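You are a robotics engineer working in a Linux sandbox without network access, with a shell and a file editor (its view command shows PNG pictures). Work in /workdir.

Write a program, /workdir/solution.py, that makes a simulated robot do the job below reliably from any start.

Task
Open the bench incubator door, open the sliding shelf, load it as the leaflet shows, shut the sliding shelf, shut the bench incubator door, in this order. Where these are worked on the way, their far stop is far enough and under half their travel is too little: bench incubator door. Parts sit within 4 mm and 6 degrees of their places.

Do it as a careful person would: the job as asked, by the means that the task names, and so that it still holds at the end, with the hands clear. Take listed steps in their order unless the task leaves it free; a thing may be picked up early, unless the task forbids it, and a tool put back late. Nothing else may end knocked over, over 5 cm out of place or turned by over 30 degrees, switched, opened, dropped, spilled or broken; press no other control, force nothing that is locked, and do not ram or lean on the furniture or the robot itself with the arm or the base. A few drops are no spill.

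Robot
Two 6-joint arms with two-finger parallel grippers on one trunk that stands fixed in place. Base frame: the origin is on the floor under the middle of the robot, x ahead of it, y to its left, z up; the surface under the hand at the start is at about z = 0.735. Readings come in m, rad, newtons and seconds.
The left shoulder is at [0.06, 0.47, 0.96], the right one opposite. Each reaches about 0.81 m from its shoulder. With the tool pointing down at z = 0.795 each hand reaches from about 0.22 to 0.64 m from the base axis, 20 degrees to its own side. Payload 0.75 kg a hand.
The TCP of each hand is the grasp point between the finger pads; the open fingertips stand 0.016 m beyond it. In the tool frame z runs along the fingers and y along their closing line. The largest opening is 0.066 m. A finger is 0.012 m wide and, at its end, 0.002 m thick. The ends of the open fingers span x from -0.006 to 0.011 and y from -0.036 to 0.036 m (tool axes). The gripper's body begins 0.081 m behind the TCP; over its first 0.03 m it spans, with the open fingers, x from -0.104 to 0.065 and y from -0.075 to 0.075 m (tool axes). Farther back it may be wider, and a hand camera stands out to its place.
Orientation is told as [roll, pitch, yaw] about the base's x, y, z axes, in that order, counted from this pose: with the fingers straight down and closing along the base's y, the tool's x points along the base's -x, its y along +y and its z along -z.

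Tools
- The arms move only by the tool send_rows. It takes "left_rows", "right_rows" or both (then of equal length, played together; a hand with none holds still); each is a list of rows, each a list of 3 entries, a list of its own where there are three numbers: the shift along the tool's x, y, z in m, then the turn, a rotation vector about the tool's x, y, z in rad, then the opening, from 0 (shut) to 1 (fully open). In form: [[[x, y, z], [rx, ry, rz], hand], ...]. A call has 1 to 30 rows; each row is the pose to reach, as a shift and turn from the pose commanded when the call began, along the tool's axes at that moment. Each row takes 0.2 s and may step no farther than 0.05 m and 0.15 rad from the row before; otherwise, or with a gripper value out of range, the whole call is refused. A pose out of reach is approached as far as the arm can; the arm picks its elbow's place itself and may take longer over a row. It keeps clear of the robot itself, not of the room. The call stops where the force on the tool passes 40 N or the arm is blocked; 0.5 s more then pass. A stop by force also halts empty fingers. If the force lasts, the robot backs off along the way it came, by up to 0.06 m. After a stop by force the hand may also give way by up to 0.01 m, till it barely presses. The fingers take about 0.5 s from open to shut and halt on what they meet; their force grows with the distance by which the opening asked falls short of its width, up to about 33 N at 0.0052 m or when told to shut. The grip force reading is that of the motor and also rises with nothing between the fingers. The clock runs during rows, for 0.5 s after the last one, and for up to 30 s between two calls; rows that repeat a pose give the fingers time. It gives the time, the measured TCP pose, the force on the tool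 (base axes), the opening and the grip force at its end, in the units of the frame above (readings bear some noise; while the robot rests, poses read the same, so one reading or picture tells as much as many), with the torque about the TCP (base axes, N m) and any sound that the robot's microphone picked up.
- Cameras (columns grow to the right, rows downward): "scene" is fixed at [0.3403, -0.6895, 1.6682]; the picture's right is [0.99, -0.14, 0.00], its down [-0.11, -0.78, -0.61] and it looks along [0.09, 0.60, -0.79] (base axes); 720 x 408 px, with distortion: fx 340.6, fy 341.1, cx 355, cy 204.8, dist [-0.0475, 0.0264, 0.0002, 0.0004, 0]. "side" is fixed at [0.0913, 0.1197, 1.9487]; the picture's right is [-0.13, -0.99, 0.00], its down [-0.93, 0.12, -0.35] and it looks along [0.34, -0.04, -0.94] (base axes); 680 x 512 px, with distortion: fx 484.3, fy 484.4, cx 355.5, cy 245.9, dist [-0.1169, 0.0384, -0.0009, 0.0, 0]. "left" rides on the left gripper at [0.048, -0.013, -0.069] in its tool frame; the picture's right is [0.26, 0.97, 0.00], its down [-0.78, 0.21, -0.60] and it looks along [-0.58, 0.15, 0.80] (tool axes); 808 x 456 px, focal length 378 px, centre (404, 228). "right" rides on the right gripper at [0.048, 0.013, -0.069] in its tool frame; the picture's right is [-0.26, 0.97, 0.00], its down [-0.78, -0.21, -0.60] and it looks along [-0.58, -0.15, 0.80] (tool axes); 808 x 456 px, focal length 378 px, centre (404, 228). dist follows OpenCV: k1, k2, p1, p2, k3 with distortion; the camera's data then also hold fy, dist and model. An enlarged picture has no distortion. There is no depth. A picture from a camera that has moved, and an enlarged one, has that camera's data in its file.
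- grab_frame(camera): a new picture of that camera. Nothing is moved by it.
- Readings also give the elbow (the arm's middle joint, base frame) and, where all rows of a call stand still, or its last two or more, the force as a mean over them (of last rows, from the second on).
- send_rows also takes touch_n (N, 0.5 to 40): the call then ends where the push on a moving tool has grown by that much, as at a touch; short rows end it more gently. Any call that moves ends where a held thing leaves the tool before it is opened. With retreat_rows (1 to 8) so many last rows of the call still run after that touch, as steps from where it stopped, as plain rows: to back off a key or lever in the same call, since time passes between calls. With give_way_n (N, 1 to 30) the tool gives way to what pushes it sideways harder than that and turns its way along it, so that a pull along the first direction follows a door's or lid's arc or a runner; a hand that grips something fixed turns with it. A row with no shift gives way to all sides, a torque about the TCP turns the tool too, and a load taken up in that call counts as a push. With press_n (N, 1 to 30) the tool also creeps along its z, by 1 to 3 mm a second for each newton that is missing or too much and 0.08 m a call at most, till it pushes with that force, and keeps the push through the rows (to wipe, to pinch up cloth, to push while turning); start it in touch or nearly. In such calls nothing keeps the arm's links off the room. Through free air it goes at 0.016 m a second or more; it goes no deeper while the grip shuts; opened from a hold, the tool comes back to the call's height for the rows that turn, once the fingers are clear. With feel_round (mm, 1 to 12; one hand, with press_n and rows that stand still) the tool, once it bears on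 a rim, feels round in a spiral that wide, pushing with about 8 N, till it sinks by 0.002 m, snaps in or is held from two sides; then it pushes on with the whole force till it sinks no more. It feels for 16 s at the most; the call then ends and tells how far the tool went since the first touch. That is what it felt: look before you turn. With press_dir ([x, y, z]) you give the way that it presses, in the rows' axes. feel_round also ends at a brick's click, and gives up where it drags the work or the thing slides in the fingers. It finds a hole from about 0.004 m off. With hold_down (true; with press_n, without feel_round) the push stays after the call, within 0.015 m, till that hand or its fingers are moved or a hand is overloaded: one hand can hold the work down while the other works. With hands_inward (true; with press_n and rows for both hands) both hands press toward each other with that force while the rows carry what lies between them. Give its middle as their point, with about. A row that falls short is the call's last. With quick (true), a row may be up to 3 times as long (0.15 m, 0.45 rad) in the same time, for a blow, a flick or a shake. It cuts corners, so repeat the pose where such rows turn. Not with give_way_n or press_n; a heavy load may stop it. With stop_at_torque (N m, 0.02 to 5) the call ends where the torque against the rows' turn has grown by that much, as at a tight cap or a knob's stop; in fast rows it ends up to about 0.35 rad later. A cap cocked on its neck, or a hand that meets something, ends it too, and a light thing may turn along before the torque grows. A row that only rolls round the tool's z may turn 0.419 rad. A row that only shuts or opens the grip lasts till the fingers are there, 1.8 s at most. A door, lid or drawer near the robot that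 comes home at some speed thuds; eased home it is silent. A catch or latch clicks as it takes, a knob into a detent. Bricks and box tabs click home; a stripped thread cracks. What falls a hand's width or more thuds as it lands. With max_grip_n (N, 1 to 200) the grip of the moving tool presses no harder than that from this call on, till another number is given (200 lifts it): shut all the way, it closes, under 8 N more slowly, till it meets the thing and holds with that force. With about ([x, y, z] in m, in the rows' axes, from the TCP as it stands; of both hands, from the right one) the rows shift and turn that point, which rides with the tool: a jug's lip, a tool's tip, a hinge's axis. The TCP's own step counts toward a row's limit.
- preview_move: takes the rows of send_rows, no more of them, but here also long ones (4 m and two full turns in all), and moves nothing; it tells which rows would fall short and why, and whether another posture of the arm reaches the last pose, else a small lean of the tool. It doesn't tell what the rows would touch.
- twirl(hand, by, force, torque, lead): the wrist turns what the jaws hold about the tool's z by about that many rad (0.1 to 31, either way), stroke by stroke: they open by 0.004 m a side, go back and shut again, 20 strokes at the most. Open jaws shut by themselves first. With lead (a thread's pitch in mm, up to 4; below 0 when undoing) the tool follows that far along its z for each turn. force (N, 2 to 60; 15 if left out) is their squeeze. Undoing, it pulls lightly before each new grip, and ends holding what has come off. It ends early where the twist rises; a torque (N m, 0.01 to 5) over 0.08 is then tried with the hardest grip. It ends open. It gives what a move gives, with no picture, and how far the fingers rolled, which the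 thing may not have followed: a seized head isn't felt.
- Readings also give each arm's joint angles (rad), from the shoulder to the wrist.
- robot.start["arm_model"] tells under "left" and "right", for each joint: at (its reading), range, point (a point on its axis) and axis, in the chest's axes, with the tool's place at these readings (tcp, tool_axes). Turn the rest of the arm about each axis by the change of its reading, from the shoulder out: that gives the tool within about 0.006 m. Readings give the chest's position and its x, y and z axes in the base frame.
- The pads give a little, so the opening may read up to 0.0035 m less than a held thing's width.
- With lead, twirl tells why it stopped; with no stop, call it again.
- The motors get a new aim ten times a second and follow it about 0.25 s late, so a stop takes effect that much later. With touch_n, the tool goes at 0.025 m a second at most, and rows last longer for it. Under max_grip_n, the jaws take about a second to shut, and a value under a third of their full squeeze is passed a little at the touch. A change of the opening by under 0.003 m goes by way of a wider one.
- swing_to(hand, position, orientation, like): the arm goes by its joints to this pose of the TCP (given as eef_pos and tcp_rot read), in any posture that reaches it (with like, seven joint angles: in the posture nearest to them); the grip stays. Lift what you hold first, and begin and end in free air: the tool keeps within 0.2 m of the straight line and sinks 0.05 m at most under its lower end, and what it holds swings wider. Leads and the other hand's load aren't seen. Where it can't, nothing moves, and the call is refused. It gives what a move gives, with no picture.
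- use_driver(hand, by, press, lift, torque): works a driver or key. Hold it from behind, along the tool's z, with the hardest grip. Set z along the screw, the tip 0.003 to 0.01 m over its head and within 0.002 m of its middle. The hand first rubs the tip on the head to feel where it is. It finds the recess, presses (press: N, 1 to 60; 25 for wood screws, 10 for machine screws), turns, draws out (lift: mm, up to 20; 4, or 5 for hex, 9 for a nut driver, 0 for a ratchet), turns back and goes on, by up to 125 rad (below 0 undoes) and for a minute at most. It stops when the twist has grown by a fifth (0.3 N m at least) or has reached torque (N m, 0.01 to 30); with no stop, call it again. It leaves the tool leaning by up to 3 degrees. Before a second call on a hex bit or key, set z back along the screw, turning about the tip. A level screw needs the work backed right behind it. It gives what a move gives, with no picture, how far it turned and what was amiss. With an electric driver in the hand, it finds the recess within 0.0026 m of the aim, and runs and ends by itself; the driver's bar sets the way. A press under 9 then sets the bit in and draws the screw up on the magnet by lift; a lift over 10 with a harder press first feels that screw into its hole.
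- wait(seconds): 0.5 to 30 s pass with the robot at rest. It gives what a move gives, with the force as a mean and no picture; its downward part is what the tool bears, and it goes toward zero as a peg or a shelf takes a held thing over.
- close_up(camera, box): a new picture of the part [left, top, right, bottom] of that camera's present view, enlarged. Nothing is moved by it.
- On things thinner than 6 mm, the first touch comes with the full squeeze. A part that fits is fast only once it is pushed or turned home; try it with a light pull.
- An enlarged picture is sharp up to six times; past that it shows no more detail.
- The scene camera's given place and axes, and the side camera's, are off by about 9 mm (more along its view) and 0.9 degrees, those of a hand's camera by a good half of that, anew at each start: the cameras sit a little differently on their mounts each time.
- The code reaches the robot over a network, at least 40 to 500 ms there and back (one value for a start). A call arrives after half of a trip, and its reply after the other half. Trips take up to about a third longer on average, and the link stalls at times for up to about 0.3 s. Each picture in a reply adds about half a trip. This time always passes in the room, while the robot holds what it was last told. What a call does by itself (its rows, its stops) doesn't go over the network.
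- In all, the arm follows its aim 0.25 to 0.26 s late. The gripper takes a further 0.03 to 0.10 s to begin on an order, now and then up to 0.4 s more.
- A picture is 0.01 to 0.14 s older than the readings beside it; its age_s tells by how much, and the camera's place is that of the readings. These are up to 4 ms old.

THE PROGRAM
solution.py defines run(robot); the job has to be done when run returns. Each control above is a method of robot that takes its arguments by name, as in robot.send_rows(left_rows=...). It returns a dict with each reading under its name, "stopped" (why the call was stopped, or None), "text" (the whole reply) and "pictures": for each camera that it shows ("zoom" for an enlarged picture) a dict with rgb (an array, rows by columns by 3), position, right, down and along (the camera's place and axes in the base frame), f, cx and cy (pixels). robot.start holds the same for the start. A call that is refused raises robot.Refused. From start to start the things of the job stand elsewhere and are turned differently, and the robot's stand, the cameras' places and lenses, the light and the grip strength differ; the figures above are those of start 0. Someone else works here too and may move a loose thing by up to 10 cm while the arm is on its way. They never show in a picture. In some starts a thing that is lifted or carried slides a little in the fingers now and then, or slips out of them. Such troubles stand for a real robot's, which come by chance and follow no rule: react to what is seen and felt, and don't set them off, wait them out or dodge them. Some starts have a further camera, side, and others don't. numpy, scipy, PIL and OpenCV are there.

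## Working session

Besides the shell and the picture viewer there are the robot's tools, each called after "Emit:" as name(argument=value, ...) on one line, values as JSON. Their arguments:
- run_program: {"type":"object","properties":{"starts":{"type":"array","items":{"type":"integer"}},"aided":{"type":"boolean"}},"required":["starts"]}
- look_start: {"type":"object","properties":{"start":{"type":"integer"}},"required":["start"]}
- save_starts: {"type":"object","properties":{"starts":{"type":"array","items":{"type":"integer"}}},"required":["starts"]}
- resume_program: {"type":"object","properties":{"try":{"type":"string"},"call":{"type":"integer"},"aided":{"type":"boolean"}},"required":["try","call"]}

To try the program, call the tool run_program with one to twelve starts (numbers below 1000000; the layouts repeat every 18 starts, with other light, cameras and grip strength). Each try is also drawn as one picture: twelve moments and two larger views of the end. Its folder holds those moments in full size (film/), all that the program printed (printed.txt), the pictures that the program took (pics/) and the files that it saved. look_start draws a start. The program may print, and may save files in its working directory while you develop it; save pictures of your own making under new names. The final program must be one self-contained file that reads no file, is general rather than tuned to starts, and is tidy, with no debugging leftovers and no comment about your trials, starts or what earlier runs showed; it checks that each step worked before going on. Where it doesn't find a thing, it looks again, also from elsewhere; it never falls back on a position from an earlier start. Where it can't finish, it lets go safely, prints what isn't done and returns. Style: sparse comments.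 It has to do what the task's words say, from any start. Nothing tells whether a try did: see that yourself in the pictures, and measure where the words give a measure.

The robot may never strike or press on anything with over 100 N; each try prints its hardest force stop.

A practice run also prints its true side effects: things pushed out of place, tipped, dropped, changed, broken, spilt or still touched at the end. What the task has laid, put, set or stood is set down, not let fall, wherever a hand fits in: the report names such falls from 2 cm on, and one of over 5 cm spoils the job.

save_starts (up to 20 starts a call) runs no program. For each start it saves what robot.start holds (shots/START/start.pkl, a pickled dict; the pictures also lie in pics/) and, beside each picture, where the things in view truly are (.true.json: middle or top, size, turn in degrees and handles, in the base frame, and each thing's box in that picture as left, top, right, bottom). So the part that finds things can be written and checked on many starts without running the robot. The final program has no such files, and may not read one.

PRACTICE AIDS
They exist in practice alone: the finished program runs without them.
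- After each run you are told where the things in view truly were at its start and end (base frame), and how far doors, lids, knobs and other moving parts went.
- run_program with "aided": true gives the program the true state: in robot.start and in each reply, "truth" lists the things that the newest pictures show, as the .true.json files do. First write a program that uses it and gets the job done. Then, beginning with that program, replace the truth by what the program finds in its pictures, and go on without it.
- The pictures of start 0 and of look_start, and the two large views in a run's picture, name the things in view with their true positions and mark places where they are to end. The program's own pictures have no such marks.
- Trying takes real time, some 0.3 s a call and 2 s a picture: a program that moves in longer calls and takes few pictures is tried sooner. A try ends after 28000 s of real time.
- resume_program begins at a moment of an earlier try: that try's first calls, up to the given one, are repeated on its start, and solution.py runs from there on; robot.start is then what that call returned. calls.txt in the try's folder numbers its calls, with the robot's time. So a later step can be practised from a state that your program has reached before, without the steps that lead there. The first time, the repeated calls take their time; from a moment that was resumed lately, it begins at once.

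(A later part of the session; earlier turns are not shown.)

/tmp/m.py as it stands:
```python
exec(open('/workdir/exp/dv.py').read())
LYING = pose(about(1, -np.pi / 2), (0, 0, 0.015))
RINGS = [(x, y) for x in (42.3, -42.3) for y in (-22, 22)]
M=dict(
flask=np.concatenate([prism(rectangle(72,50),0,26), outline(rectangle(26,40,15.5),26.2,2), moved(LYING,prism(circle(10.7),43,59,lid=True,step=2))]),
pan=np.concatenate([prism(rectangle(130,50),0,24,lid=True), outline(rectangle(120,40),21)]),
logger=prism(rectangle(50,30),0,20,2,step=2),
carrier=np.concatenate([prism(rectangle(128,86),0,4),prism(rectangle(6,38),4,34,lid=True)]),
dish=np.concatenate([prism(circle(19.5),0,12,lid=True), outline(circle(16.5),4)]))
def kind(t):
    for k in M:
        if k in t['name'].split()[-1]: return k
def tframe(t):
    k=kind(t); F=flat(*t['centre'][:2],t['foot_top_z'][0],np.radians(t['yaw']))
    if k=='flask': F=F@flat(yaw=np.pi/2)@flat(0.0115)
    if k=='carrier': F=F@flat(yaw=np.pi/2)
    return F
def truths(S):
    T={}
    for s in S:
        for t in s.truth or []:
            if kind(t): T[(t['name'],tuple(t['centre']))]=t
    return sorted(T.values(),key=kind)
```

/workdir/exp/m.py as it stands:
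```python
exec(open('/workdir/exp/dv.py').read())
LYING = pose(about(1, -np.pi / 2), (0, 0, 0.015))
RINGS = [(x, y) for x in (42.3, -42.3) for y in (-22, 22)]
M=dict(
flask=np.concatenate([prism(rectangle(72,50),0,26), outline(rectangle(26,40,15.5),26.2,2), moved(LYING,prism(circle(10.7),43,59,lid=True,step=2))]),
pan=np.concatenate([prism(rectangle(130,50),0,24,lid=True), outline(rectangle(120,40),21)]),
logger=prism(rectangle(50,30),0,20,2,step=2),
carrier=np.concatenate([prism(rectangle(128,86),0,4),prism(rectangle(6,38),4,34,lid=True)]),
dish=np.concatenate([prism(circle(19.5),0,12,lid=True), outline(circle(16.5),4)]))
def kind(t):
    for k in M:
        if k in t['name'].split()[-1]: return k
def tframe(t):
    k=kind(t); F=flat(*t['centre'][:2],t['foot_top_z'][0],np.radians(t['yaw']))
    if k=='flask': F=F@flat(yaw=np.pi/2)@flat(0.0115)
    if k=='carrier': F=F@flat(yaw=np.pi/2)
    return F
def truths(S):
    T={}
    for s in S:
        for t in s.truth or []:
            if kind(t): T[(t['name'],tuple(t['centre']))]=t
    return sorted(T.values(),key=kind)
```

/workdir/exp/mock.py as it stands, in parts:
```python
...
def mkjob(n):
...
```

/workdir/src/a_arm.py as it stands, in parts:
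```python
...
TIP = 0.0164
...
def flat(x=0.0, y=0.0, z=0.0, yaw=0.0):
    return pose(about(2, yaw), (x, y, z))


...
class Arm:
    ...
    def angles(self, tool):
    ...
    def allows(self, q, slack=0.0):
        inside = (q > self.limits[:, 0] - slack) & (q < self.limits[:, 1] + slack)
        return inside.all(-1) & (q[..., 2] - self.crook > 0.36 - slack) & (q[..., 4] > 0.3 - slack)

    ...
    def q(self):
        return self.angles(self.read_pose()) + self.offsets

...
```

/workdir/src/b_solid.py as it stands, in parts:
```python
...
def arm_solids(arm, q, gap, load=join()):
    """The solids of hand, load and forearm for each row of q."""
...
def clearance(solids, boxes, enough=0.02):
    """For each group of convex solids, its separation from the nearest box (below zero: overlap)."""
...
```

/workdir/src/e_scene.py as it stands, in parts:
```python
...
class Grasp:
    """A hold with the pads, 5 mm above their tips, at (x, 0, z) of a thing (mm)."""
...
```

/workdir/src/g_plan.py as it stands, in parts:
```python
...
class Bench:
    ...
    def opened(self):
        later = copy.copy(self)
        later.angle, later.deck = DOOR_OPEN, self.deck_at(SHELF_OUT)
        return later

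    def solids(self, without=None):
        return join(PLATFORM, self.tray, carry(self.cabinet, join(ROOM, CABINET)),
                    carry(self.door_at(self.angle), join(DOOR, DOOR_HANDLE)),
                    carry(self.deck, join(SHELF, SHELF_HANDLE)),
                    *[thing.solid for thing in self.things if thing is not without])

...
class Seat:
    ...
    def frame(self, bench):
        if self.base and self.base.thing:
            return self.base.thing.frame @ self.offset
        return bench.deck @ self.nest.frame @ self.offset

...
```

```bash
cd /workdir; cat src/g_plan.py src/h_hand.py
```

```text
# ---------------------------------------------------------------- planning

ROOMY = 0.012
TOUCHING = 500
PICK_SLACK, DROP_SLACK = 0.014, 0.004
DOOR_OPEN, SHELF_OUT = np.radians(80), 0.201
LEVERS = np.array([0.55, 0.5, 0.4, 0.22, 0.22, 0.11])
UP = np.array([0, 0, 1.0])


class Thing:
    def __init__(self, kind, frame):
        self.kind, self.frame, self.lost = kind, frame, False

    @property
    def solid(self):
        return carry(self.frame, self.kind.solid)

    @property
    def points(self):
        return carry(self.frame, self.kind.edges[::5, 0])


class Bench:
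    """Where everything is believed to be."""

    def __init__(self, cabinet):
        self.cabinet, self.floor = cabinet, cabinet[2, 3]
        self.angle, self.deck = 0.0, self.deck_at(0)
        self.things, self.tray = [], join()

    def door_at(self, angle):
        return self.cabinet @ flat(-0.0038, -0.17, 0, angle)

    def deck_at(self, out):
        return self.cabinet @ flat(0.1187 - out, 0, 0.088)

    @property
    def out(self):
        return -(inverse(self.deck_at(0)) @ self.deck)[0, 3]

    def opened(self):
        later = copy.copy(self)
        later.angle, later.deck = DOOR_OPEN, self.deck_at(SHELF_OUT)
        return later

    def solids(self, without=None):
        return join(PLATFORM, self.tray, carry(self.cabinet, join(ROOM, CABINET)),
                    carry(self.door_at(self.angle), join(DOOR, DOOR_HANDLE)),
                    carry(self.deck, join(SHELF, SHELF_HANDLE)),
                    *[thing.solid for thing in self.things if thing is not without])

    def fit(self, thing, shots, doubt):
        spread = [doubt, doubt, 0.002, 0, 0, 0 if thing.kind.round else 20 * doubt]
        fit = Fit(thing.kind.edges, thing.frame, shots, spread, self.solids(thing))
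        dbg('    fit', thing.kind.name, len(shots), round(fit.support, 2), fit.count, fit.change * 1e3, 'off', off(thing.kind, fit.frame))  # DEV
        return fit

    def refit(self, thing, shots, doubt):
        fit = self.fit(thing, shots, doubt)
        if fit.support > GOOD_FIT:
            thing.frame = fit.frame
        return fit.support > GOOD_FIT

    def confirms(self, thing, shot):
        fit = self.fit(thing, [shot], 0.003)
        return fit.count < 30 or fit.support > 0.6 * GOOD_FIT


class Seat:
    """A place in the leaflet's load, on the shelf or on what is in another seat."""

    def __init__(self, kind, nest, offset, base=None):
        self.kind, self.nest, self.offset, self.base, self.thing = kind, NESTS[nest], offset, base, None

    def frame(self, bench):
        if self.base and self.base.thing:
            return self.base.thing.frame @ self.offset
        return bench.deck @ self.nest.frame @ self.offset

    def goal(self, bench):
        """Where the hand leaves the thing. The wrist has no room above the pan's seat, so it goes down beside it."""
        beside = flat(-0.035, 0, self.nest.height, 0.115) @ flat(0.065)
        return self.frame(bench) @ (beside if self.kind is PAN else np.eye(4))

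    def refine(self, bench, shot, load, thing):
        blockers = join(load, bench.solids(thing))
        fit = Fit(SHELF_EDGES, bench.deck, [shot], [0.003, 0.003, 0, 0, 0, 0], blockers)
        dbg('    deck', round(fit.support, 2), fit.count, fit.change * 1e3, off(None, fit.frame))  # DEV


def leaflet():
    carrier, across = Seat(CARRIER, "carrier", flat()), flat(yaw=np.pi / 2)
    return [Seat(PAN, "pan", across), Seat(LOGGER, "logger", across), carrier,
            *[Seat(DISH, "carrier", flat(x / 1000, y / 1000, 0.004), carrier) for x, y in WELLS],
            *[Seat(kind, name, flat(z=0.026 * level)) for name, kind in FLASKS.items() for level in range(3)]]


def shifted(frames, shifts):
    return frames + pose(np.zeros(np.shape(shifts) + (3,)), shifts) * [[1], [1], [1], [0]]


def hazard(arm, tools, gap, world, load=join(), roomy=ROOMY):
    """How risky each pose of the hand is; over TOUCHING where it is out of reach or touches something."""
    q = arm.angles(tools)
    allowed = arm.allows(q)
    result, q = np.full(allowed.shape, 10.0 * TOUCHING), q[allowed]
    costs = 60 * (0.55 - q[:, 4]).clip(0) + 20 * (0.5 - q[:, 2] + arm.crook).clip(0)
    costs += 40 * (0.15 - np.minimum(q - arm.limits[:, 0], arm.limits[:, 1] - q)).clip(0).sum(1)
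    for first in range(0, len(q), 1000):
        solids = arm_solids(arm, q[first:first + 1000], min(gap, SPAN), load)
        room = clearance(solids.reshape(-1, 1, 8, 3), world, roomy).reshape(solids.shape[:2])
        costs[first:first + 1000] += (17 * (1 - room / roomy) ** 3 + TOUCHING * (room < 0.0005)).sum(1)
    result[allowed] = costs
    return result


def way_out(arm, tool, gap, world, length, load=join()):
    """The pose that the roomiest straight move of this length, more or less upward, leads to."""
    ways = unit(np.vstack([UP, -tool[:3, 2], *[np.c_[circle(lean, count=12), np.ones(12)] for lean in (0.3, 0.8, 2)]]))
    tools = shifted(tool, ways[:, None] * np.linspace(0, length, int(length / 0.005))[1:, None])
    return tools[np.argmin(hazard(arm, tools, gap, world, load).mean(1) + 0.7 * (np.arange(len(ways)) > 1)), -1]


def depth_of(kind, frame, world):
    """How far a thing has to rise to be above whatever hems it in."""
    lifts = np.arange(0.004, 0.075, 0.001)
    free = clearance(carry(frame, kind.solid) + lifts[:, None, None, None] * UP, world) > 0.0035
    return lifts[free.argmax()] + kind.sink


def levelled(arm, q, up, wanted):
    """Joint angles with the hand tipped about the wrist, so that its direction up points as wanted."""
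    tool, points, _ = arm.frames(q)
    now = tool[:, :3, :3] @ up
    axis = np.cross(now, wanted)
    spin = unit(axis) * np.arctan2(norm(axis), (now * wanted).sum(1))[:, None]
    rotation = Rotation.from_rotvec(spin).as_matrix() @ tool[:, :3, :3]
    return arm.angles(pose(rotation, points[:, 5] + arm.hand * rotation[..., 2]))


class Roadmap:
    """Legs through free air between two sets of joint angles. A load, whose upward axis is up, stays level."""

    def __init__(self, arm, ends, gap, world, load=join(), up=None):
        self.arm, self.ends, self.gap, self.world, self.load, self.up = arm, np.array(ends), gap, world, load, up
        self.at_ends = self.room(self.ends)
        self.random = np.random.default_rng(0)

    def room(self, q):
        return clearance(arm_solids(self.arm, q, self.gap, self.load), self.world, 0.03)

    def free(self, q, margin):
        near_ends = (self.at_ends - 0.001 + 0.07 * norm((q[:, None] - self.ends) * LEVERS)).min(1)
        return self.arm.allows(q, 0.06) & (self.room(q) > np.minimum(margin, near_ends))

    def leg(self, first, last):
        share = np.linspace(0, 1, 3 + int(norm((last - first) * LEVERS) / 0.008))[:, None]
        q = first + share * (last - first)
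        if self.up is None:
            return q
        ups = self.arm.forward([first, last])[:, :3, :3] @ self.up
        return levelled(self.arm, q, self.up, unit(ups[0] + share * (ups[1] - ups[0])))

    def stops(self, count, daring):
        share = self.random.uniform(-1.5, 2.5, (count, 1)).clip(0, 1)
        noise = self.random.normal(size=(count, 6)) / LEVERS * self.random.choice([0, 0.2, 1], (count, 1)) * daring
        tools = self.arm.forward(self.ends[0] + share * (self.ends[1] - self.ends[0]) + noise)
        q = self.arm.angles(shifted(tools, self.random.uniform(0, (1.06 - tools[:, 2, 3:]).clip(0.03)) * UP))
        return q if self.up is None else levelled(self.arm, q, self.up, UP)

    def search(self, nodes, margin):
        costs = norm((nodes[:, None] - nodes) * LEVERS) + 0.1
        legs = {}
        for _ in range(700):
            before, chain = dijkstra(costs, indices=1, return_predecessors=True)[1], [0]
            while before[chain[-1]] >= 0:
                chain.append(before[chain[-1]])
            for a, b in itertools.pairwise(chain):
                if (a, b) not in legs:
                    q = self.leg(nodes[a], nodes[b])
                    if (np.abs(np.diff(q, axis=0)).max() > 0.25 or not self.free(q[::6], margin).all()
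                            or not self.free(q, margin).all()):
                        costs[a, b] = costs[b, a] = 0
                        break
                    legs[a, b] = q
            else:
                return [legs[pair] for pair in itertools.pairwise(chain)]
        return []

    def legs(self):
        for margin, daring in ((0.02, 0.04), (0.015, 0.1), (0.012, 0.04), (0.008, 0.15), (0.005, 0.06)):
            stops = self.stops(300, daring)
            legs = self.search(np.vstack([self.ends, stops[self.free(stops, margin)][:50]]), margin)
            if legs:
                return legs
        raise Retry(f"no free way for the {self.arm.name} arm")


def hold_costs(kind, holds, frames, slack, world):
    """The hazard of each hold (arm, grasp) at each frame, for each of the thing's equal turns."""
    return np.array([hazard(arm, frames[..., None, :, :] @ kind.turns @ grasp.tool, grasp.width + slack, world)
                     for arm, grasp in holds])


def free_spots(kind, floor, world):
    yaws = np.arange(0, 2 * np.pi / len(kind.turns) - 0.01, np.pi / 8)
    spots = np.array([flat(x, y, floor, yaw) for x in np.arange(0.235, 0.56, 0.02)
                      for y in np.arange(-0.5, 0.66, 0.025) for yaw in yaws])
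    solids = kind.solid @ np.swapaxes(spots[:, None, :3, :3], 2, 3) + spots[:, None, None, :3, 3]
    return spots[(clearance(solids + 0.016 * UP, world) > 0.013) & (solids[..., 0].min((1, 2)) > 0.21)]


class Move:
    """One carry: which arm takes the thing, how, and to which spot on the table (None: to its goal)."""

    def __init__(self, cost, thing, hold, spot=None):
        self.cost, self.thing, (self.arm, self.grasp), self.spot = cost, thing, hold, spot


class Router:
    """Ways to bring a thing to a goal, directly or by setting it down for another hold."""

    def __init__(self, arms, thing, goal, now, later, keep_clear=join()):
        self.thing, self.floor, self.goal, self.keep_clear = thing, now.floor, goal, keep_clear
        self.now, self.later = now.solids(thing), later.solids(thing)
        self.holds = list(itertools.product(arms, thing.kind.grasps))
        self.own = np.array([grasp.cost for _, grasp in self.holds])
        self.here = hold_costs(thing.kind, self.holds, thing.frame, PICK_SLACK, self.now).min(1)
        self.there = 2 * hold_costs(thing.kind, self.holds, goal, DROP_SLACK, self.later).min(1)

    def direct(self):
        costs = self.here + self.own + self.there
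        return Move(costs.min(), self.thing, self.holds[costs.argmin()])

    def best_at(self, spots, costs, world):
        order = np.argsort(costs.reshape(2, -1))[:, :5] + [[0], [len(costs) // 2]]
        order = order[costs[order] <= max(TOUCHING, costs.min())]
        totals = hold_costs(self.thing.kind, [self.holds[k] for k in order], spots, PICK_SLACK, world).min(2)
        totals += costs[order, None]
        return totals.min(0), order[totals.argmin(0)]

    def relay(self):
        spots = free_spots(self.thing.kind, self.floor, join(self.now, self.thing.solid, self.keep_clear))
        first, choice = self.best_at(spots, self.here + self.own, self.now)
        first += 15 + 10 * (norm((spots - self.thing.frame)[:, :2, 3]) + norm((spots - self.goal)[:, :2, 3]))
        usable = first <= max(TOUCHING, first.min())
        spots, first, choice = spots[usable], first[usable], choice[usable]
        placer = self.holds[self.there.argmin()][0]
        for onward in (self.there, np.array([60 if arm is placer else 120 for arm, _ in self.holds])):
            costs = first + self.best_at(spots, onward + self.own, self.later)[0]
            if costs.min() < TOUCHING:
                break
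        return Move(costs.min(), self.thing, self.holds[choice[costs.argmin()]], spots[costs.argmin()])


# ---------------------------------------------------------------- handling

GOOD_FIT = 0.33
GAZES = np.array([about(2, yaw) @ about(1, lean) @ about(0, roll) @ DOWN for yaw in np.arange(16) * np.pi / 8
                  for lean in (-0.35, 0, 0.3, 0.6) for roll in (-0.35, 0, 0.35)])


class Hand(Arm):
    """An arm that knows the bench and handles the things on it."""

    def __init__(self, link, name):
        super().__init__(link, name)
        self.rest = flat(0.27, self.side * 0.45, 1.05) @ pose(DOWN)
        self.bench = self.other = self.thing = self.held = self.width = None

    @property
    def load(self):
        return carry(self.held, self.thing.kind.solid) if self.thing else join()

    def park(self):
        if norm((self.tool - self.rest)[:3, 3]) > 0.02:
            self.travel(self.rest)

    def travel(self, tool):
        if tool is not self.rest:
            self.other.park()
        self.trim = np.zeros(6)
        gap, up, pace = (self.width, self.held[:3, 2], 0.03) if self.thing else (self.opening, None, 0.04)
        for leg in Roadmap(self, [self.aimed, self.angles(tool)], gap, self.bench.solids(self.thing),
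                           self.load, up).legs():
            self.follow(leg[1:], pace)

    def clear_of(self, tool, length):
        gap = self.width if self.thing else self.opening
        return way_out(self, tool, gap, self.bench.solids(self.thing), length, self.load)

    def views(self, points, without=None):
        """Pictures of these points, each from another side."""
        sight = carry(self.mount, np.outer((0.17, 0.22, 0.28), unit(np.array([0, -0.3, 1]))))
        tools = np.concatenate([pose(GAZES, points.mean(0) - GAZES @ reach) for reach in sight])
        tools = tools[hazard(self, tools, SPAN, self.bench.solids(), roomy=0.03) < 1]
        blockers, sights = self.bench.solids(without), (tools @ self.mount)[:, :3, 3] - points.mean(0)
        shown = np.array([copy.copy(self.shot).stand(tool).shows(points, blockers).mean() for tool in tools])
        merit = shown + 0.7 * unit(sights)[:, 2] - norm(sights)
        while (shown > 0.3).any():
            effort = norm((self.angles(tools) - self.aimed) * LEVERS)
            best = np.argmax(merit - 0.4 * effort + (shown > 0.3) * 100)
            self.travel(tools[best])
            yield self.look()
            shown[best] = 0
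            merit -= 0.5 * np.exp(-(norm(unit(sights) - unit(sights[best])) / 0.4) ** 2)

    def find_again(self, thing):
        """Look at a thing where it is believed to be."""
        for shot in itertools.islice(self.views(thing.points, thing), 3):
            if self.bench.refit(thing, [shot], 0.008):
                return shot
        thing.lost = True
        raise Retry(f"the {thing.kind.name} is not where it was")

    def reach(self, tool, tolerance=0.002):
        self.line(tool, 0.012)
        for _ in range(2):
            dbg('      reach', (self.tool - tool)[:3, 3] * 1e3)  # DEV
            if norm((self.tool - tool)[:3, 3]) < tolerance:
                return
            self.trim += 0.7 * (self.aimed - self.q).clip(-0.012, 0.012)
            self.play([self.aimed] * 2)
        if norm((self.tool - tool)[:3, 3]) > 0.005:
            raise Retry(f"something is in the way of the {self.name} hand")

    def pick(self, thing, grasp):
        kind, before = thing.kind, thing.frame
        shots = [self.find_again(thing)]
        world = self.bench.solids(thing)
        hold = kind.turns[hold_costs(kind, [(self, grasp)], thing.frame, PICK_SLACK, world).argmin()] @ grasp.tool
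        self.opening = min(SPAN, grasp.width + PICK_SLACK)
        self.travel(self.clear_of(thing.frame @ hold, 0.035))
        if not self.bench.confirms(thing, self.look()):
            thing.lost = True
            raise Retry(f"the {kind.name} has moved")
        self.bench.refit(thing, shots + [self.shot], 0.003)
        self.reach(thing.frame @ hold)
        self.grip(0)
        dbg('    gripped', kind.name, self.gap, grasp.width)  # DEV
        if not -0.005 < self.gap - grasp.width < 0.003:
            self.grip(grasp.width + PICK_SLACK)
            raise Retry(f"the grip missed the {kind.name}")
        slip = inverse(self.tool) @ thing.frame @ hold
        self.held = twist(np.r_[slip[:3, 3] * [1, 0, 1], rotvec(slip[:3, :3]) * [0, 1, 0]]) @ inverse(hold)
        self.thing, self.width = thing, grasp.width
        self.line(shifted(self.forward(self.aimed), (depth_of(kind, thing.frame, world) + 0.002) * UP), 0.008)
        self.line(self.clear_of(self.forward(self.aimed), 0.025), 0.012)
        self.see_load()

    def see_load(self):
        """Measure how the thing lies between the fingers."""
        if self.gap < self.width - 0.005:
            raise Retry(f"the {self.thing.kind.name} slipped out")
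        shot = self.look()
        fit = Fit(self.thing.kind.edges, shot.tool @ self.held, [shot], [0.006, 0.001, 0.006, 0.01, 0.15, 0.01],
                  self.bench.solids(self.thing), shot.tool)
        dbg('    load', self.thing.kind.name, round(fit.support, 2), fit.count, fit.change * 1e3, self.gap, 'before', off(self.thing.kind, shot.tool @ self.held), 'after', off(self.thing.kind, fit.frame))  # DEV
        if fit.support > GOOD_FIT:
            self.held = inverse(shot.tool) @ fit.frame
        return shot

    def bring(self, frame):
        """Carry the load to just above a frame. Returns the equal turn of the thing that suits, and the depth."""
        kind, world = self.thing.kind, self.bench.solids(self.thing)
        turned = kind.turns[hazard(self, frame @ kind.turns @ inverse(self.held), self.width + DROP_SLACK, world).argmin()]
        depth = depth_of(kind, frame, world)
        self.travel(self.clear_of(self.holding_at(frame @ turned, depth), 0.025))
        self.see_load()
        self.line(self.holding_at(frame @ turned, depth), 0.008)
        return turned, depth

    def holding_at(self, frame, lift=0.0):
        tool = frame @ inverse(self.held)
        if hazard(self, tool, self.width, self.bench.solids(self.thing)) > TOUCHING:
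            raise Retry(f"the hand has no room to set the {self.thing.kind.name} down as it is held")
        return shifted(tool, lift * UP)

    def above(self, frame):
        return (self.tool @ self.held - frame)[2, 3]

    def set_down(self, frame, slack=PICK_SLACK):
        frame = frame @ self.bring(frame)[0]
        for press in (0.001, 0.003):
            self.line(self.holding_at(frame, -press), 0.005)
            if self.above(frame) < 0.001:
                break
        dbg('    down', self.above(frame) * 1e3)  # DEV
        if self.above(frame) > 0.004:
            raise Retry(f"the {self.thing.kind.name} met something on its way down")
        self.release(slack, 0.035)

    def insert(self, seat):
        kind = self.thing.kind
        turned, depth = self.bring(seat.frame(self.bench))
        for attempt in range(4):
            seat.refine(self.bench, self.see_load(), carry(self.tool, self.load), self.thing)
            frame = seat.frame(self.bench) @ turned
            self.aim(self.holding_at(frame, depth - 0.005), self.held[:3, 3])
            entered = max(depth - 0.013, -0.002)
            self.dip(self.holding_at(frame, entered)[2, 3])
            dbg('    dipped', depth, (self.tool @ self.held - frame)[:3, 3] * 1e3)  # DEV
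            if self.above(frame) < depth - 0.007:
                self.line(self.holding_at(frame, -0.002), 0.008)
                dbg('    lowered', (self.tool @ self.held - frame)[:3, 3] * 1e3)  # DEV
                if self.above(frame) < 0.003:
                    return self.release(DROP_SLACK, 0.03 + depth)
            self.line(self.holding_at(frame, depth + 0.001), 0.008)
        raise Retry(f"the {kind.name} does not go into its place")

    def release(self, slack, length):
        self.relax()
        self.thing.frame, self.thing = self.tool @ self.held, None
        self.grip(self.width + slack)
        self.line(self.clear_of(self.forward(self.aimed), length), 0.012)
```

```bash
cd /workdir; cat src/i_job.py src/z_dev.py
```

```text
# ---------------------------------------------------------------- the job

SURVEY = ((0.33, 0.99, 1.2, 0.15), (0.29, 1.04, 0.1, -0.4), (0.26, 0.95, -0.4, 0.0),
          (0.37, 1.04, -1.4, -0.15), (0.42, 1.05, -2.7, 0.15))
DOOR_HOLD = flat(-0.047, 0.31, 0.179) @ pose(DOWN) @ flat(-PAD)
SHELF_HOLD = flat(-0.108, 0.031, 0.0245) @ pose(about(1, -0.9) @ DOWN) @ flat(-PAD, 0, -0.008)
RELAY_AREA = block((-310, -150), (-170, 200), (0, 50))


class Job:
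    def __init__(self, robot):
        link = Link(robot)
        self.hands = self.left, self.right = Hand(link, "left"), Hand(link, "right")
        self.left.other, self.right.other = self.right, self.left
        self.bench, self.seats = None, leaflet()

    def sweep(self):
        shots = []
        self.right.follow(self.right.angles(self.right.rest), 0.045)
        for hand in self.hands:
            for row, y in enumerate((0.01, 0.15, 0.29, 0.43)):
                for x, z, yaw, lean in SURVEY[::(-1) ** (row + 1)]:
                    q = hand.angles(flat(x, hand.side * y, z, hand.side * (yaw + 0.2 * row - 0.3))
                                    @ pose(about(1, lean) @ DOWN))
                    if hand.allows(q, 0.04):
                        hand.follow(q, 0.045)
                        shots.append(hand.look())
            hand.follow(hand.angles(hand.rest), 0.045)
        return shots

    def survey(self):
        shots = self.sweep()
        Calibration(self.hands, shots)
        self.take_stock(shots)

    def take_stock(self, shots):
        cabinet = find_cabinet(shots)
        if cabinet is None:
            raise Retry("the incubator was not found")
        bench = Bench(cabinet)
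        blockers = bench.solids()
        for kind, count in STOCK.items():
            floor = bench.floor + TRAY_HEIGHT * (kind in FLASKS.values())
            fits = sorted(spot(kind, shots, floor, blockers, most=count + 1), key=lambda fit: -fit.support)
            dbg('found', kind.name, [(round(float(f.score), 2), round(float(f.support), 2)) for f in fits])  # DEV
            if len(fits) < count or fits[count - 1].support < GOOD_FIT:
                raise Retry(f"a {kind.name} was not found")
            bench.things += [Thing(kind, fit.frame) for fit in fits[:count]]
        flasks = join(*[thing.solid for thing in bench.things if thing.kind in FLASKS.values()]).reshape(-1, 3) * 1000
        bench.floor = np.median([thing.frame[2, 3] - TRAY_HEIGHT * (thing.kind in FLASKS.values()) for thing in bench.things])
        bench.tray = block(*np.c_[flasks.min(0) - 20, flasks.max(0) + 20][:2], (0, 1000 * (bench.floor + TRAY_HEIGHT)))
        self.bench = self.left.bench = self.right.bench = bench

    def swing_door(self, hand, angle, beyond=()):
        """Lead the door by its handle to an angle, then through further ones till it stays behind."""
        bench = self.bench

        def lead(to, pace):
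            angles = np.linspace(bench.angle, to, 12)[1:]
            hand.follow(hand.angles([bench.door_at(a) @ DOOR_HOLD for a in angles]), pace)
            handle = (inverse(bench.door_at(to)) @ hand.tool)[:2, 3]
            bench.angle = to - (handle[0] - DOOR_HOLD[0, 3] - slip) / handle[1]
            dbg('   door', np.degrees([to, bench.angle]), hand.link.readings[hand.name + '_wrist_force'])  # DEV

        hand.opening = 0.036
        hold = bench.door_at(bench.angle) @ DOOR_HOLD
        hand.travel(shifted(hold, 0.06 * UP))
        hand.reach(hold)
        hand.grip(0)
        if not 0.008 < hand.gap < 0.015:
            raise Retry("the grip missed the door's handle")
        slip = -(inverse(hold) @ hand.tool)[0, 3]
        lead(angle, 0.012)
        for further in beyond:
            lead(further, 0.003)
            if abs(bench.angle - further) > 0.014:
                break
        hand.relax()
        hand.grip(0.036)
        hand.line(shifted(hand.forward(hand.aimed), 0.06 * UP))
        self.see_door(hand)

    def see_door(self, hand):
        bench = self.bench
        frame = bench.door_at(bench.angle)
        for shot in itertools.islice(hand.views(carry(frame, DOOR_EDGES[DOOR_EDGES[:, 0, 1] > 0.2, 0])), 3):
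            fit = Fit(DOOR_EDGES, frame, [shot], [0, 0, 0, 0, 0, 0.06], bench.solids())
            dbg('   see door', round(fit.support, 2), fit.count, np.degrees([bench.angle, bench.angle + fit.change[5]]), moving())  # DEV
            if fit.support > GOOD_FIT:
                bench.angle += fit.change[5]
                return

    def halfway(self):
        """The angle of the door at which its handle is as near to one arm as to the other."""
        return min(np.linspace(0.3, 1.2, 30), key=lambda angle: abs((self.bench.door_at(angle) @ DOOR_HOLD)[1, 3]))

    def open_door(self):
        if self.bench.angle < self.halfway() - 0.1:
            self.swing_door(self.left, self.halfway())
        self.swing_door(self.right, np.radians(77), np.radians(np.arange(78, 96, 0.7)))
        if self.bench.angle < np.radians(78):
            raise Retry("the door is not open far enough")

    def slide_shelf(self, out, beyond):
        """Lead the shelf by its handle, then through further places till it stays behind."""
        bench, hand = self.bench, self.left
        hand.opening = 0.03
        hold = bench.deck @ SHELF_HOLD
        hand.travel(hold @ flat(z=-0.05))
        hand.reach(hold)
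        hand.grip(0)
        if not 0.005 < hand.gap < 0.013:
            raise Retry("the grip missed the shelf's handle")
        slip = (hand.tool - hold)[0, 3]
        for to in (out, *beyond):
            hand.line(bench.deck_at(to) @ SHELF_HOLD, 0.01 if to == out else 0.003)
            bench.deck = bench.deck_at(to + slip - (hand.tool - bench.deck_at(to) @ SHELF_HOLD)[0, 3])
            dbg('   shelf', to, bench.out, hand.link.readings[hand.name + '_wrist_force'])  # DEV
            if to != out and abs(bench.out - to) > 0.008:
                break
        hand.relax()
        hand.grip(0.03)
        hand.line(hand.clear_of(hand.forward(hand.aimed), 0.045))
        self.see_shelf()

    def see_shelf(self):
        bench = self.bench
        shots = list(itertools.islice(self.left.views(carry(bench.deck, SHELF_EDGES[::20, 0] + 0.002 * UP)), 3))
        fit = Fit(SHELF_EDGES, bench.deck, shots, [0.012, 0.003, 0.002, 0, 0, 0.01], bench.solids())
        dbg('   see shelf', round(fit.support, 2), fit.count, fit.change * 1e3, off(None, fit.frame), moving())  # DEV
        if fit.support > GOOD_FIT:
            bench.deck = fit.frame

    def open_shelf(self):
        self.slide_shelf(0.19, np.arange(0.196, 0.24, 0.003))
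        if self.bench.out < 0.197:
            raise Retry("the shelf is not out far enough")

    def shut_shelf(self):
        self.slide_shelf(0.006, np.arange(0.002, -0.02, -0.003))

    def shut_door(self):
        if self.bench.angle > self.halfway() + 0.1:
            self.swing_door(self.right, self.halfway())
        self.swing_door(self.left, np.radians(2), np.radians(np.arange(1, -3, -0.7)))
        if self.bench.angle > np.radians(1):
            raise Retry("the door is not shut")

    def loose(self, kind):
        return [thing for thing in self.bench.things
                if thing.kind is kind and all(seat.thing is not thing for seat in self.seats)]

    def make_room(self):
        """Move aside what the open door and shelf would cover."""
        bench, later = self.bench, self.bench.opened()
        keep_clear = carry(bench.cabinet, RELAY_AREA)
        for seat in self.seats[:4]:
            for thing in self.loose(seat.kind):
                covered = Router(self.hands, thing, seat.goal(later), later, later).here.min() > 40
                if covered or clearance(thing.solid[None], keep_clear)[0] < 0:
                    move = Router(self.hands, thing, seat.goal(later), bench, later, keep_clear).relay()
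                    say(move)  # DEV
                    if move.cost > TOUCHING:
                        raise Retry(f"there is no way to move the {thing.kind.name} aside")
                    move.arm.pick(thing, move.grasp)
                    move.arm.set_down(move.spot)

    def fill(self, seat):
        bench = self.bench
        for _ in range(4):
            routers = [Router(self.hands, thing, seat.goal(bench), bench, bench) for thing in self.loose(seat.kind)]
            move = min((router.direct() for router in routers), key=lambda move: move.cost)
            if move.cost > min(TOUCHING, routers[0].there.min() + 40):
                move = min([move] + [router.relay() for router in routers], key=lambda move: move.cost)
            say(move)  # DEV
            if move.cost > TOUCHING:
                raise Retry(f"there is no way to bring the {seat.kind.name} to its place")
            move.arm.pick(move.thing, move.grasp)
            if move.spot is not None:
                move.arm.set_down(move.spot)
                continue
            if seat.kind is PAN:
                move.arm.set_down(seat.goal(bench), DROP_SLACK)
            else:
                move.arm.insert(seat)
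            return self.settle(seat, move.thing, move.arm)
        raise Retry(f"the {seat.kind.name} gets no nearer to its place")

    def settle(self, seat, thing, hand):
        shots = list(itertools.islice(hand.views(thing.points, thing), 2))
        fit = Fit(thing.kind.edges, thing.frame, shots, [0.005, 0.005, 0.005, 0.1, 0.1, 0 if thing.kind.round else 0.1], self.bench.solids(thing))
        dbg('    settle', round(fit.support, 2), fit.count, fit.change * 1e3, off(thing.kind, fit.frame), 'seat', off(thing.kind, seat.frame(self.bench)))  # DEV
        thing.frame = min(fit.frame @ thing.kind.turns, key=lambda frame: abs(yaw_of(inverse(frame) @ seat.frame(self.bench))))
        seat.thing = thing

    def steps(self):
        return [("looking over the bench", self.survey), ("making room", self.make_room),
                ("opening the door", self.open_door), ("opening the shelf", self.open_shelf),
                *[(f"loading a {seat.kind.name}", lambda seat=seat: self.fill(seat)) for seat in self.seats],
                ("shutting the shelf", self.shut_shelf), ("shutting the door", self.shut_door),
                ("clearing the hands", self.left.park)]


def run(robot):
    job = Job(robot)
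    steps = job.steps()
    steps = restore(job, steps)  # DEV
    for name, step in steps:
        checkpoint(job, name)  # DEV
        step()


import glob, os, pickle, time, traceback
_run = run
_DBG = []
_S = dict(base=0, step=0, truth=[], job=None, t=0)
def dbg(*a):
    with open('dbg.txt', 'a') as f, np.printoptions(precision=1, suppress=True, linewidth=200, legacy='1.25'):
        print(f'[{_S["base"] + len(_DBG)}]', *[round(float(x), 4) if isinstance(x, float) else x for x in a], file=f)
def _to_truth():
    c = _S['job'].bench.cabinet
    return flat(0.51, round(c[1, 3] / 0.05) * 0.05, 0.735 - _S['job'].bench.floor + c[2, 3]) @ inverse(c)
def off(kind, frame):
    if not _S['truth'] or not _S['job'].bench: return ''
    F = _to_truth() @ frame
    if kind is None:
        o = [t['now'] for t in _S['truth'] if t['name'] == 'sliding shelf']
        return (F[:3, 3] - [0.6287 - o[0], round(F[1, 3] / 0.05) * 0.05, 0.823]) * 1e3 if o else ''
    T = [t for t in _S['truth'] if 'size' in t and 'centre' in t and t['name'].split()[-1] == kind.name.split()[-1]]
    if not T: return ''
    P = kind.solid.reshape(-1, 3); c = carry(F, (P.min(0) + P.max(0)) / 2); t = min(T, key=lambda t: norm(c - t['centre']))
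    yaw = np.radians(t['yaw'] + 90 * (kind.name[-5:] in ('flask', 'rrier')))
    return f"{((c - t['centre']) * 1e3).round(1).tolist()} {0 if kind.round else np.degrees(wrap(yaw_of(F) - yaw, np.pi)):.1f}deg tilt{t['tilt']}"
def moving(): return [t['now'] for t in _S['truth'] if 'now' in t]
def say(m): dbg('  MOVE', m.thing.kind.name, m.arm.name, round(m.cost), m.grasp.args, m.thing.frame[:2, 3] * 1e3, None if m.spot is None else (m.spot[:2, 3] * 1e3, round(float(yaw_of(m.spot)), 2)))
def checkpoint(job, name):
    job.left.link.call('wait', seconds=0.5)
    dbg('==== STEP', _S['step'], name, 't', _S['t'], 'cpu', round(time.process_time()))
    b = job.bench
    if b:
        pickle.dump({a.name: (a.offsets, a.mount, a.given_mount) for a in job.hands}, open('cal.pkl', 'wb'))
        pickle.dump(dict(step=_S['step'], bench={k: v for k, v in vars(b).items() if k != 'things'}, things=[(t.kind.name, t.frame) for t in b.things],
                         seats=[b.things.index(s.thing) if s.thing else None for s in job.seats],
                         hands=[{k: getattr(h, k) for k in ('offsets', 'mount', 'given_mount', 'opening')} for h in job.hands], start=_S['start']),
                    open(f'state_{_S["base"] + len(_DBG)}_{_S["t"]}.pkl', 'wb'))
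    _S['step'] += 1
def restore(job, steps):
    _S['job'] = job; st = _S.get('state')
    if st:
        b = job.bench = job.left.bench = job.right.bench = Bench(st['bench']['cabinet']); vars(b).update(st['bench'])
        b.things = [Thing({k.name: k for k in STOCK}[n], f) for n, f in st['things']]
        for s, i in zip(job.seats, st['seats']): s.thing = None if i is None else b.things[i]
        job.left.link.call('wait', seconds=0.5)
        for h, v in zip(job.hands, st['hands']): vars(h).update(v); h.aimed = h.q; h.look()
        _S['step'] = st['step']
    steps = steps[_S['step']:globals().get('LAST_STEP')]
    return experiment(job, steps) or [] if 'experiment' in globals() else steps
def _strip(r):
    r = dict(r); r['pictures'] = {c: {a: b for a, b in p.items() if a != 'rgb'} for c, p in r.get('pictures', {}).items()}
    return r
class _Spy:
    def __init__(s, robot):
        s._r = robot; s.start = robot.start; s.Refused = robot.Refused; s.last = _strip(robot.start)
        if robot.start.get('time_s', 1) > 0:
            f = min(sorted(glob.glob('/workdir/runs/*_' + os.getcwd().split('_')[-1] + '/state_*.pkl'))[::-1], key=lambda f: abs(float(f[:-4].split('_')[-1]) - robot.start['time_s']))
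            _S['base'] = int(f.split('_')[-2]); _S['state'] = pickle.load(open(f, 'rb')); s.start = _S['state']['start']; dbg('resumed', f, robot.start['time_s'])
        _S['start'] = _strip(s.start)
    def __getattr__(s, name):
        def f(**k):
            try: r = getattr(s._r, name)(**k)
            except s.Refused as e:
                _DBG.append(dict(name=name, args=k, reply={'pictures': {}}, read=s.last)); dbg('REFUSED', name, e); raise
            if 'time_s' in r: s.last = _strip(r); _S['t'] = r['time_s']
            if r.get('truth'): _S['truth'] = r['truth']
            _DBG.append(dict(name=name, args=k, reply=_strip(r), read=s.last))
            odd = [l for l in r['text'].split('\n') if not l.startswith(('time_s', 'left_', 'right_', 'chest', 'left joints', 'right joints', 'taken', 'head pan', 'stops so far')) and 'times; it has' not in l]
            if odd: dbg('REPLY', odd)
            return r
        return f
def run(robot):
    try: _run(_Spy(robot)); checkpoint(_S['job'], 'END')
    except Exception:
        dbg(traceback.format_exc()); print("CRASH")
    finally:
        dbg('cpu', time.process_time())
        pickle.dump((_S['start'], _DBG), open('log.pkl', 'wb'))
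```

```bash
cd /workdir
ls runs/017_start4/pics | head -30; cat exp/mock.py; cat mont.py; cat exp/dv.py
```

```text
104_left.json
104_left.png
105_right.json
105_right.png
108_left.json
108_left.png
114_left.json
114_left.png
119_left.json
119_left.png
121_left.json
121_left.png
125_left.json
125_left.png
132_left.json
132_left.png
135_left.json
135_left.png
140_left.json
140_left.png
142_left.json
142_left.png
147_left.json
147_left.png
exec(open('/workdir/exp/m.py').read())
sys.path.insert(0,'/workdir'); import tr
V=int(os.environ.get('V',0))
def dbg(*a):
    if V>1: print(*a)
def off(*a): return ''
def moving(): return ''
def say(m):
    ST['moves']+=1; ST['worst']=max(ST['worst'],m.cost)
    if V: print(f'{time.process_time():.0f}s',m.thing.kind.name,m.arm.name,round(m.cost),m.grasp.args,m.thing.frame[:2,3],None if m.spot is None else (m.spot[:2,3],round(yaw_of(m.spot),2)),flush=True)
def kind_of(t):
    return {'dish':DISH,'pan':PAN,'logger':LOGGER,'carrier':CARRIER}.get(kind(t)) or FLASKS['orange' if 'orange' in t['name'] else 'blue']
Hand.q=property(lambda s:getattr(s,'aimed',np.zeros(6)))
Hand.gap=property(lambda s:s.opening if s.opening>0 else s.next_gap)
def _play(s,path,**k): ST['rows']+=len(path)+5; s.aimed=path[-1]
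Hand.play=_play
Hand.send=lambda s,o,**k:None
Hand.resync=lambda s:None
Hand.aim=lambda s,g,p:None
Hand.look=lambda s:(ST.__setitem__('pics',ST['pics']+1),s.shot.stand(s.tool))[1]
class Fit:
    def __init__(s,e,g,*a,**k): s.frame,s.support,s.count,s.change=g,.7,100,np.zeros(6)
_pick=Hand.pick
def pick(s,t,g): s.next_gap=g.width; _pick(s,t,g)
Hand.pick=pick
_sd=Hand.set_down
def sd(s,f,*a): t=s.thing; _sd(s,f,*a); t.frame=f
Hand.set_down=sd
def settle(s,seat,t,h): t.frame=seat.frame(s.bench); seat.thing=t
Job.settle=settle
_legs=Roadmap.search
def legs(s,n,m):
    t=time.process_time(); r=_legs(s,n,m)
    if V and (m<.02 or time.process_time()-t>1): print('      search',m,len(r),round(time.process_time()-t,1),s.at_ends*1e3)
    if r: ST['margin']=min(ST['margin'],m)
    return r
Roadmap.search=legs
def mkjob(n):
    global ST; ST=dict(rows=0,pics=0,moves=0,worst=0,margin=1)
    st=start(n); J=Job(FR(st)); T=tr.truth(n); y0=[t for t in T if 'door' in t['name']][0]['pivot'][1]+.17
    b=Bench(flat(.51,y0,.735)); b.things=[Thing(kind_of(t),tframe(t)) for t in T if kind(t)]
    fl=join(*[t.solid for t in b.things if t.kind in FLASKS.values()]).reshape(-1,3)*1000
    b.tray=block(*np.c_[fl.min(0)-20,fl.max(0)+20][:2],(0,759))
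    J.bench=J.left.bench=J.right.bench=b
    for h in J.hands: h.aimed=h.angles(h.rest); h.shot=Shot(h,st['pictures'][h.name]); h.next_gap=.011
    return J
def whole(n):
    J=mkjob(n); t=time.process_time()
    def g():
        for h in J.hands: h.next_gap=.011
    try:
        J.make_room(); g(); J.open_door(); J.bench.angle=DOOR_OPEN; J.slide_shelf(.2,[])
        for s in J.seats: J.fill(s)
        g(); J.slide_shelf(0,[]); J.shut_door(); r='ok'
    except Retry as e: r=e
    print(n,r,ST,round(time.process_time()-t),flush=True)
Job.open_door=lambda s:(s.swing_door(s.left,s.halfway()),s.swing_door(s.right,DOOR_OPEN))
if __name__=='__main__':
    for n in sys.argv[1:]: whole(int(n))
import sys, cv2, numpy as np, os
# usage: mont.py out cols scale files...
out, cols, sc = sys.argv[1], int(sys.argv[2]), float(sys.argv[3])
fs = sys.argv[4:]
ims=[cv2.imread(f) for f in fs]
ims=[cv2.resize(i,None,fx=sc,fy=sc,interpolation=cv2.INTER_AREA if sc<1 else cv2.INTER_CUBIC) for i in ims]
h=max(i.shape[0] for i in ims); w=max(i.shape[1] for i in ims)
rows=(len(ims)+cols-1)//cols
M=np.zeros((rows*h,cols*w,3),np.uint8)
for k,(i,f) in enumerate(zip(ims,fs)):
    cv2.putText(i,os.path.basename(f)[:-4],(4,14),0,0.45,(0,255,0),1)
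    M[k//cols*h:k//cols*h+i.shape[0],k%cols*w:k%cols*w+i.shape[1]]=i
cv2.imwrite(out,M)
import sys,glob,pickle,os,time,json
sys.path.insert(0,'/workdir/exp')
from base import loadrun
for f in sorted(glob.glob('/workdir/src/[a-y]_*.py')): exec(compile(open(f).read(),f,'exec'))
np.set_printoptions(precision=2,suppress=True,linewidth=190)
def dbg(*a): print(*a)
def off(*a): return ''
class FR:
    def __init__(s,st): s.start=st
def mkarms(st):
    link=Link(FR(st)); return link,[Arm(link,h) for h in ('left','right')]
def start(s=4): return pickle.load(open(f'/workdir/shots/{s}/start.pkl','rb'))
def load(d,cal=None):
    d=glob.glob(f'/workdir/runs/{d}')[0]; st,L=loadrun(d)
    if 'arm_model' not in st or 'left' not in st['pictures'] or 'right' not in st['pictures']: st=start(4)
    link,A=mkarms(st); f=cal or d+'/cal.pkl'
    if os.path.exists(f):
        c=pickle.load(open(f,'rb'))
        for a in A: a.offsets,a.mount,a.given_mount=c[a.name]
    S=[]
    for n,e in enumerate(L):
        for c,p in e['reply']['pictures'].items():
            if e['args']['camera'] not in ('left','right'): continue
            link.readings=e['read']; s=Shot(A[e['args']['camera']=='right'],p); s.truth=e['reply'].get('truth'); s.call=n+1; s.file=p['file']; S.append(s)
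    return A,S
def cat(ims,ax=1):
    m=max(i.shape[1-ax] for i in ims)
    return np.concatenate([np.pad(i,((0,(m-i.shape[0])*ax),(0,(m-i.shape[1])*(1-ax)),(0,0))) for i in ims],ax)
def grid(ims,n): return cat([cat(ims[i:i+n]) for i in range(0,len(ims),n)],0)
def save(im,n='a'): cv2.imwrite(f'/workdir/v/{n}.png',im[...,::-1])
def ortho(p,F,ax,val,a,b,res,g=0.01,gam=1):
    o=[[1,2],[0,2],[1,0]][ax]
    A=np.arange(a[0],a[1],res*np.sign(a[1]-a[0])); B=np.arange(b[0],b[1],res*np.sign(b[1]-b[0]))
    X=np.zeros((len(B),len(A),3)); X[...,ax]=val; X[...,o[0]]=A[None]; X[...,o[1]]=B[:,None]
    u=p.project(carry(F,X)).astype(np.float32); im=cv2.remap((255*(p.rgb/255.)**gam).astype(np.uint8),u[...,0],u[...,1],cv2.INTER_CUBIC); G=im.copy()
    for V,k in ((A,0),(B,1)):
        for t in np.arange(np.ceil(V.min()/g),V.max()/g)*g:
            i=int(np.abs(V-t).argmin())
            if k: G[i]=(0,255,0); cv2.putText(im,f'{t*1e3:.0f}',(0,i-1),0,.35,(0,255,255))
            else: G[:,i]=(0,255,0); cv2.putText(im,f'{t*1e3:.0f}',(i+1,9),0,.35,(0,255,255))
    return cv2.addWeighted(im,.8,G,.2,0)
def visible(shot,edges,blockers=join()):
    facing = (edges[:, 2:4] * (shot.eye - edges[:, :1])).sum(2) > 0
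    seen = edges[np.where(edges[:, 4, 0] > 0, facing[:, 0] != facing[:, 1], facing.any(1))]
    seen = seen[shot.shows(seen[:, 0], blockers)]
    ac=unit(np.cross(seen[:,1],unit(seen[:,0]-shot.eye))); ac*=np.where((ac*(seen[:,2]+seen[:,3])).sum(1,keepdims=True)<0,-1,1)
    return shot.project(seen[:,0]+ac*seen[:,4,1:2])
def overlay(shot,edges,size=400,blockers=join(),full=False,gam=.8):
    u=visible(shot,edges,blockers); al=shot.project(edges[:,0])
    if full or not len(u): c=np.array([404,228.]); k=size/808; W,H=size,size*456//808
    else:
        al=np.clip(al,0,[808,456]); c=(al.min(0)+al.max(0))/2; k=size/(np.ptp(al,axis=0).max()*1.25+10); W=H=size
    M=np.array([[k,0,W/2-k*c[0]],[0,k,H/2-k*c[1]]]); im=cv2.warpAffine((255*(shot.rgb/255.)**gam).astype(np.uint8),M,(W,H),flags=cv2.INTER_CUBIC)
    for p in u*k+M[:,2]: cv2.circle(im,tuple((p*16).astype(int)),12,(0,255,0),-1,cv2.LINE_AA,4)
    return im
```

```bash
cd /workdir; python3 mont.py v/a.png 2 0.8 runs/017_start4/pics/140_left.png runs/017_start4/pics/142_left.png
cat > exp/t1.py <<'E'
exec(open('/workdir/exp/mock.py').read().split("if __name__")[0])
for n in (4,2):
    J=mkjob(n); b=J.bench.opened(); s=J.seats[0]; F=s.frame(b); W=b.solids()
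    for arm in (J.left,):
      for flip in (0,1):
        for dy in (0,-.006,-.012):
            row=[]
            for pitch in (.3,.4,.5,.55,.6,.7,.8):
                g=Grasp(2.4,64,19+5*np.cos(pitch)+5*np.sin(pitch),pitch,flip,np.pi/2)
                T=F@flat(0,dy)@g.tool; q=arm.angles(T)
                row.append(f"{pitch}:{clearance(arm_solids(arm,q[None],.012),W)[0]*1e3:.1f}{'' if arm.allows(q) else 'X'}")
            print(n,arm.name,flip,dy,row,T[:3,2],q)
E
OMP_NUM_THREADS=1 python3 exp/t1.py
```

```text
4 left 0 0 ['0.3:-14.5', '0.4:-5.0', '0.5:-0.4', '0.55:-1.4', '0.6:-1.4', '0.7:-1.4', '0.8:-5.4'] [ 0.72 -0.   -0.7 ] [-0.97  0.7   1.42  1.    0.78  1.51]
4 left 0 -0.006 ['0.3:-20.5', '0.4:-11.0', '0.5:-1.3', '0.55:0.8', '0.6:-1.4', '0.7:-1.4', '0.8:-4.8'] [ 0.72 -0.   -0.7 ] [-0.96  0.71  1.4   0.99  0.78  1.53]
4 left 0 -0.012 ['0.3:-25.3', '0.4:-17.0', '0.5:-7.3', '0.55:-2.4', '0.6:-2.0', '0.7:-7.0', '0.8:-4.8'] [ 0.72 -0.   -0.7 ] [-0.95  0.72  1.38  0.98  0.78  1.55]
4 left 1 0 ['0.3:-2.3', '0.4:2.2', '0.5:-0.8', '0.55:-1.4', '0.6:-1.4', '0.7:-1.4', '0.8:-1.4'] [ 0.72 -0.   -0.7 ] [-0.97  0.7   1.41  0.98  0.79 -1.6 ]
4 left 1 -0.006 ['0.3:-2.3', '0.4:2.2', '0.5:3.4', '0.55:0.4', '0.6:-1.4', '0.7:-1.4', '0.8:-1.4'] [ 0.72 -0.   -0.7 ] [-0.96  0.71  1.39  0.98  0.79 -1.59]
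4 left 1 -0.012 ['0.3:-2.3', '0.4:2.2', '0.5:5.5', '0.55:4.4', '0.6:1.1', '0.7:-1.4', '0.8:-1.4'] [ 0.72 -0.   -0.7 ] [-0.95  0.72  1.37  0.97  0.78 -1.57]
2 left 0 0 ['0.3:-14.5', '0.4:-5.0', '0.5:-0.4', '0.55:-1.4', '0.6:-1.4', '0.7:-1.4', '0.8:-5.4'] [ 0.72 -0.   -0.7 ] [-1.03  0.84  1.16  0.9   0.9   1.62]
2 left 0 -0.006 ['0.3:-20.5X', '0.4:-11.0', '0.5:-1.3', '0.55:0.8', '0.6:-1.4', '0.7:-1.4', '0.8:-4.8'] [ 0.72 -0.   -0.7 ] [-1.02  0.85  1.13  0.9   0.9   1.63]
2 left 0 -0.012 ['0.3:-25.3X', '0.4:-17.0', '0.5:-7.3', '0.55:-2.4', '0.6:-2.0', '0.7:-7.0', '0.8:-4.8'] [ 0.72 -0.   -0.7 ] [-1.01  0.86  1.11  0.89  0.9   1.65]
2 left 1 0 ['0.3:-2.3X', '0.4:2.2', '0.5:-0.8', '0.55:-1.4', '0.6:-1.4', '0.7:-1.4', '0.8:-1.4'] [ 0.72 -0.   -0.7 ] [-1.02  0.84  1.14  0.89  0.9  -1.5 ]
2 left 1 -0.006 ['0.3:-2.3X', '0.4:2.2', '0.5:3.4', '0.55:0.4', '0.6:-1.4', '0.7:-1.4', '0.8:-1.4'] [ 0.72 -0.   -0.7 ] [-1.01  0.85  1.11  0.88  0.9  -1.48]
2 left 1 -0.012 ['0.3:-2.3X', '0.4:2.2', '0.5:5.5', '0.55:4.4', '0.6:1.1', '0.7:-1.4', '0.8:-1.4'] [ 0.72 -0.   -0.7 ] [-1.    0.86  1.09  0.88  0.9  -1.46]
```

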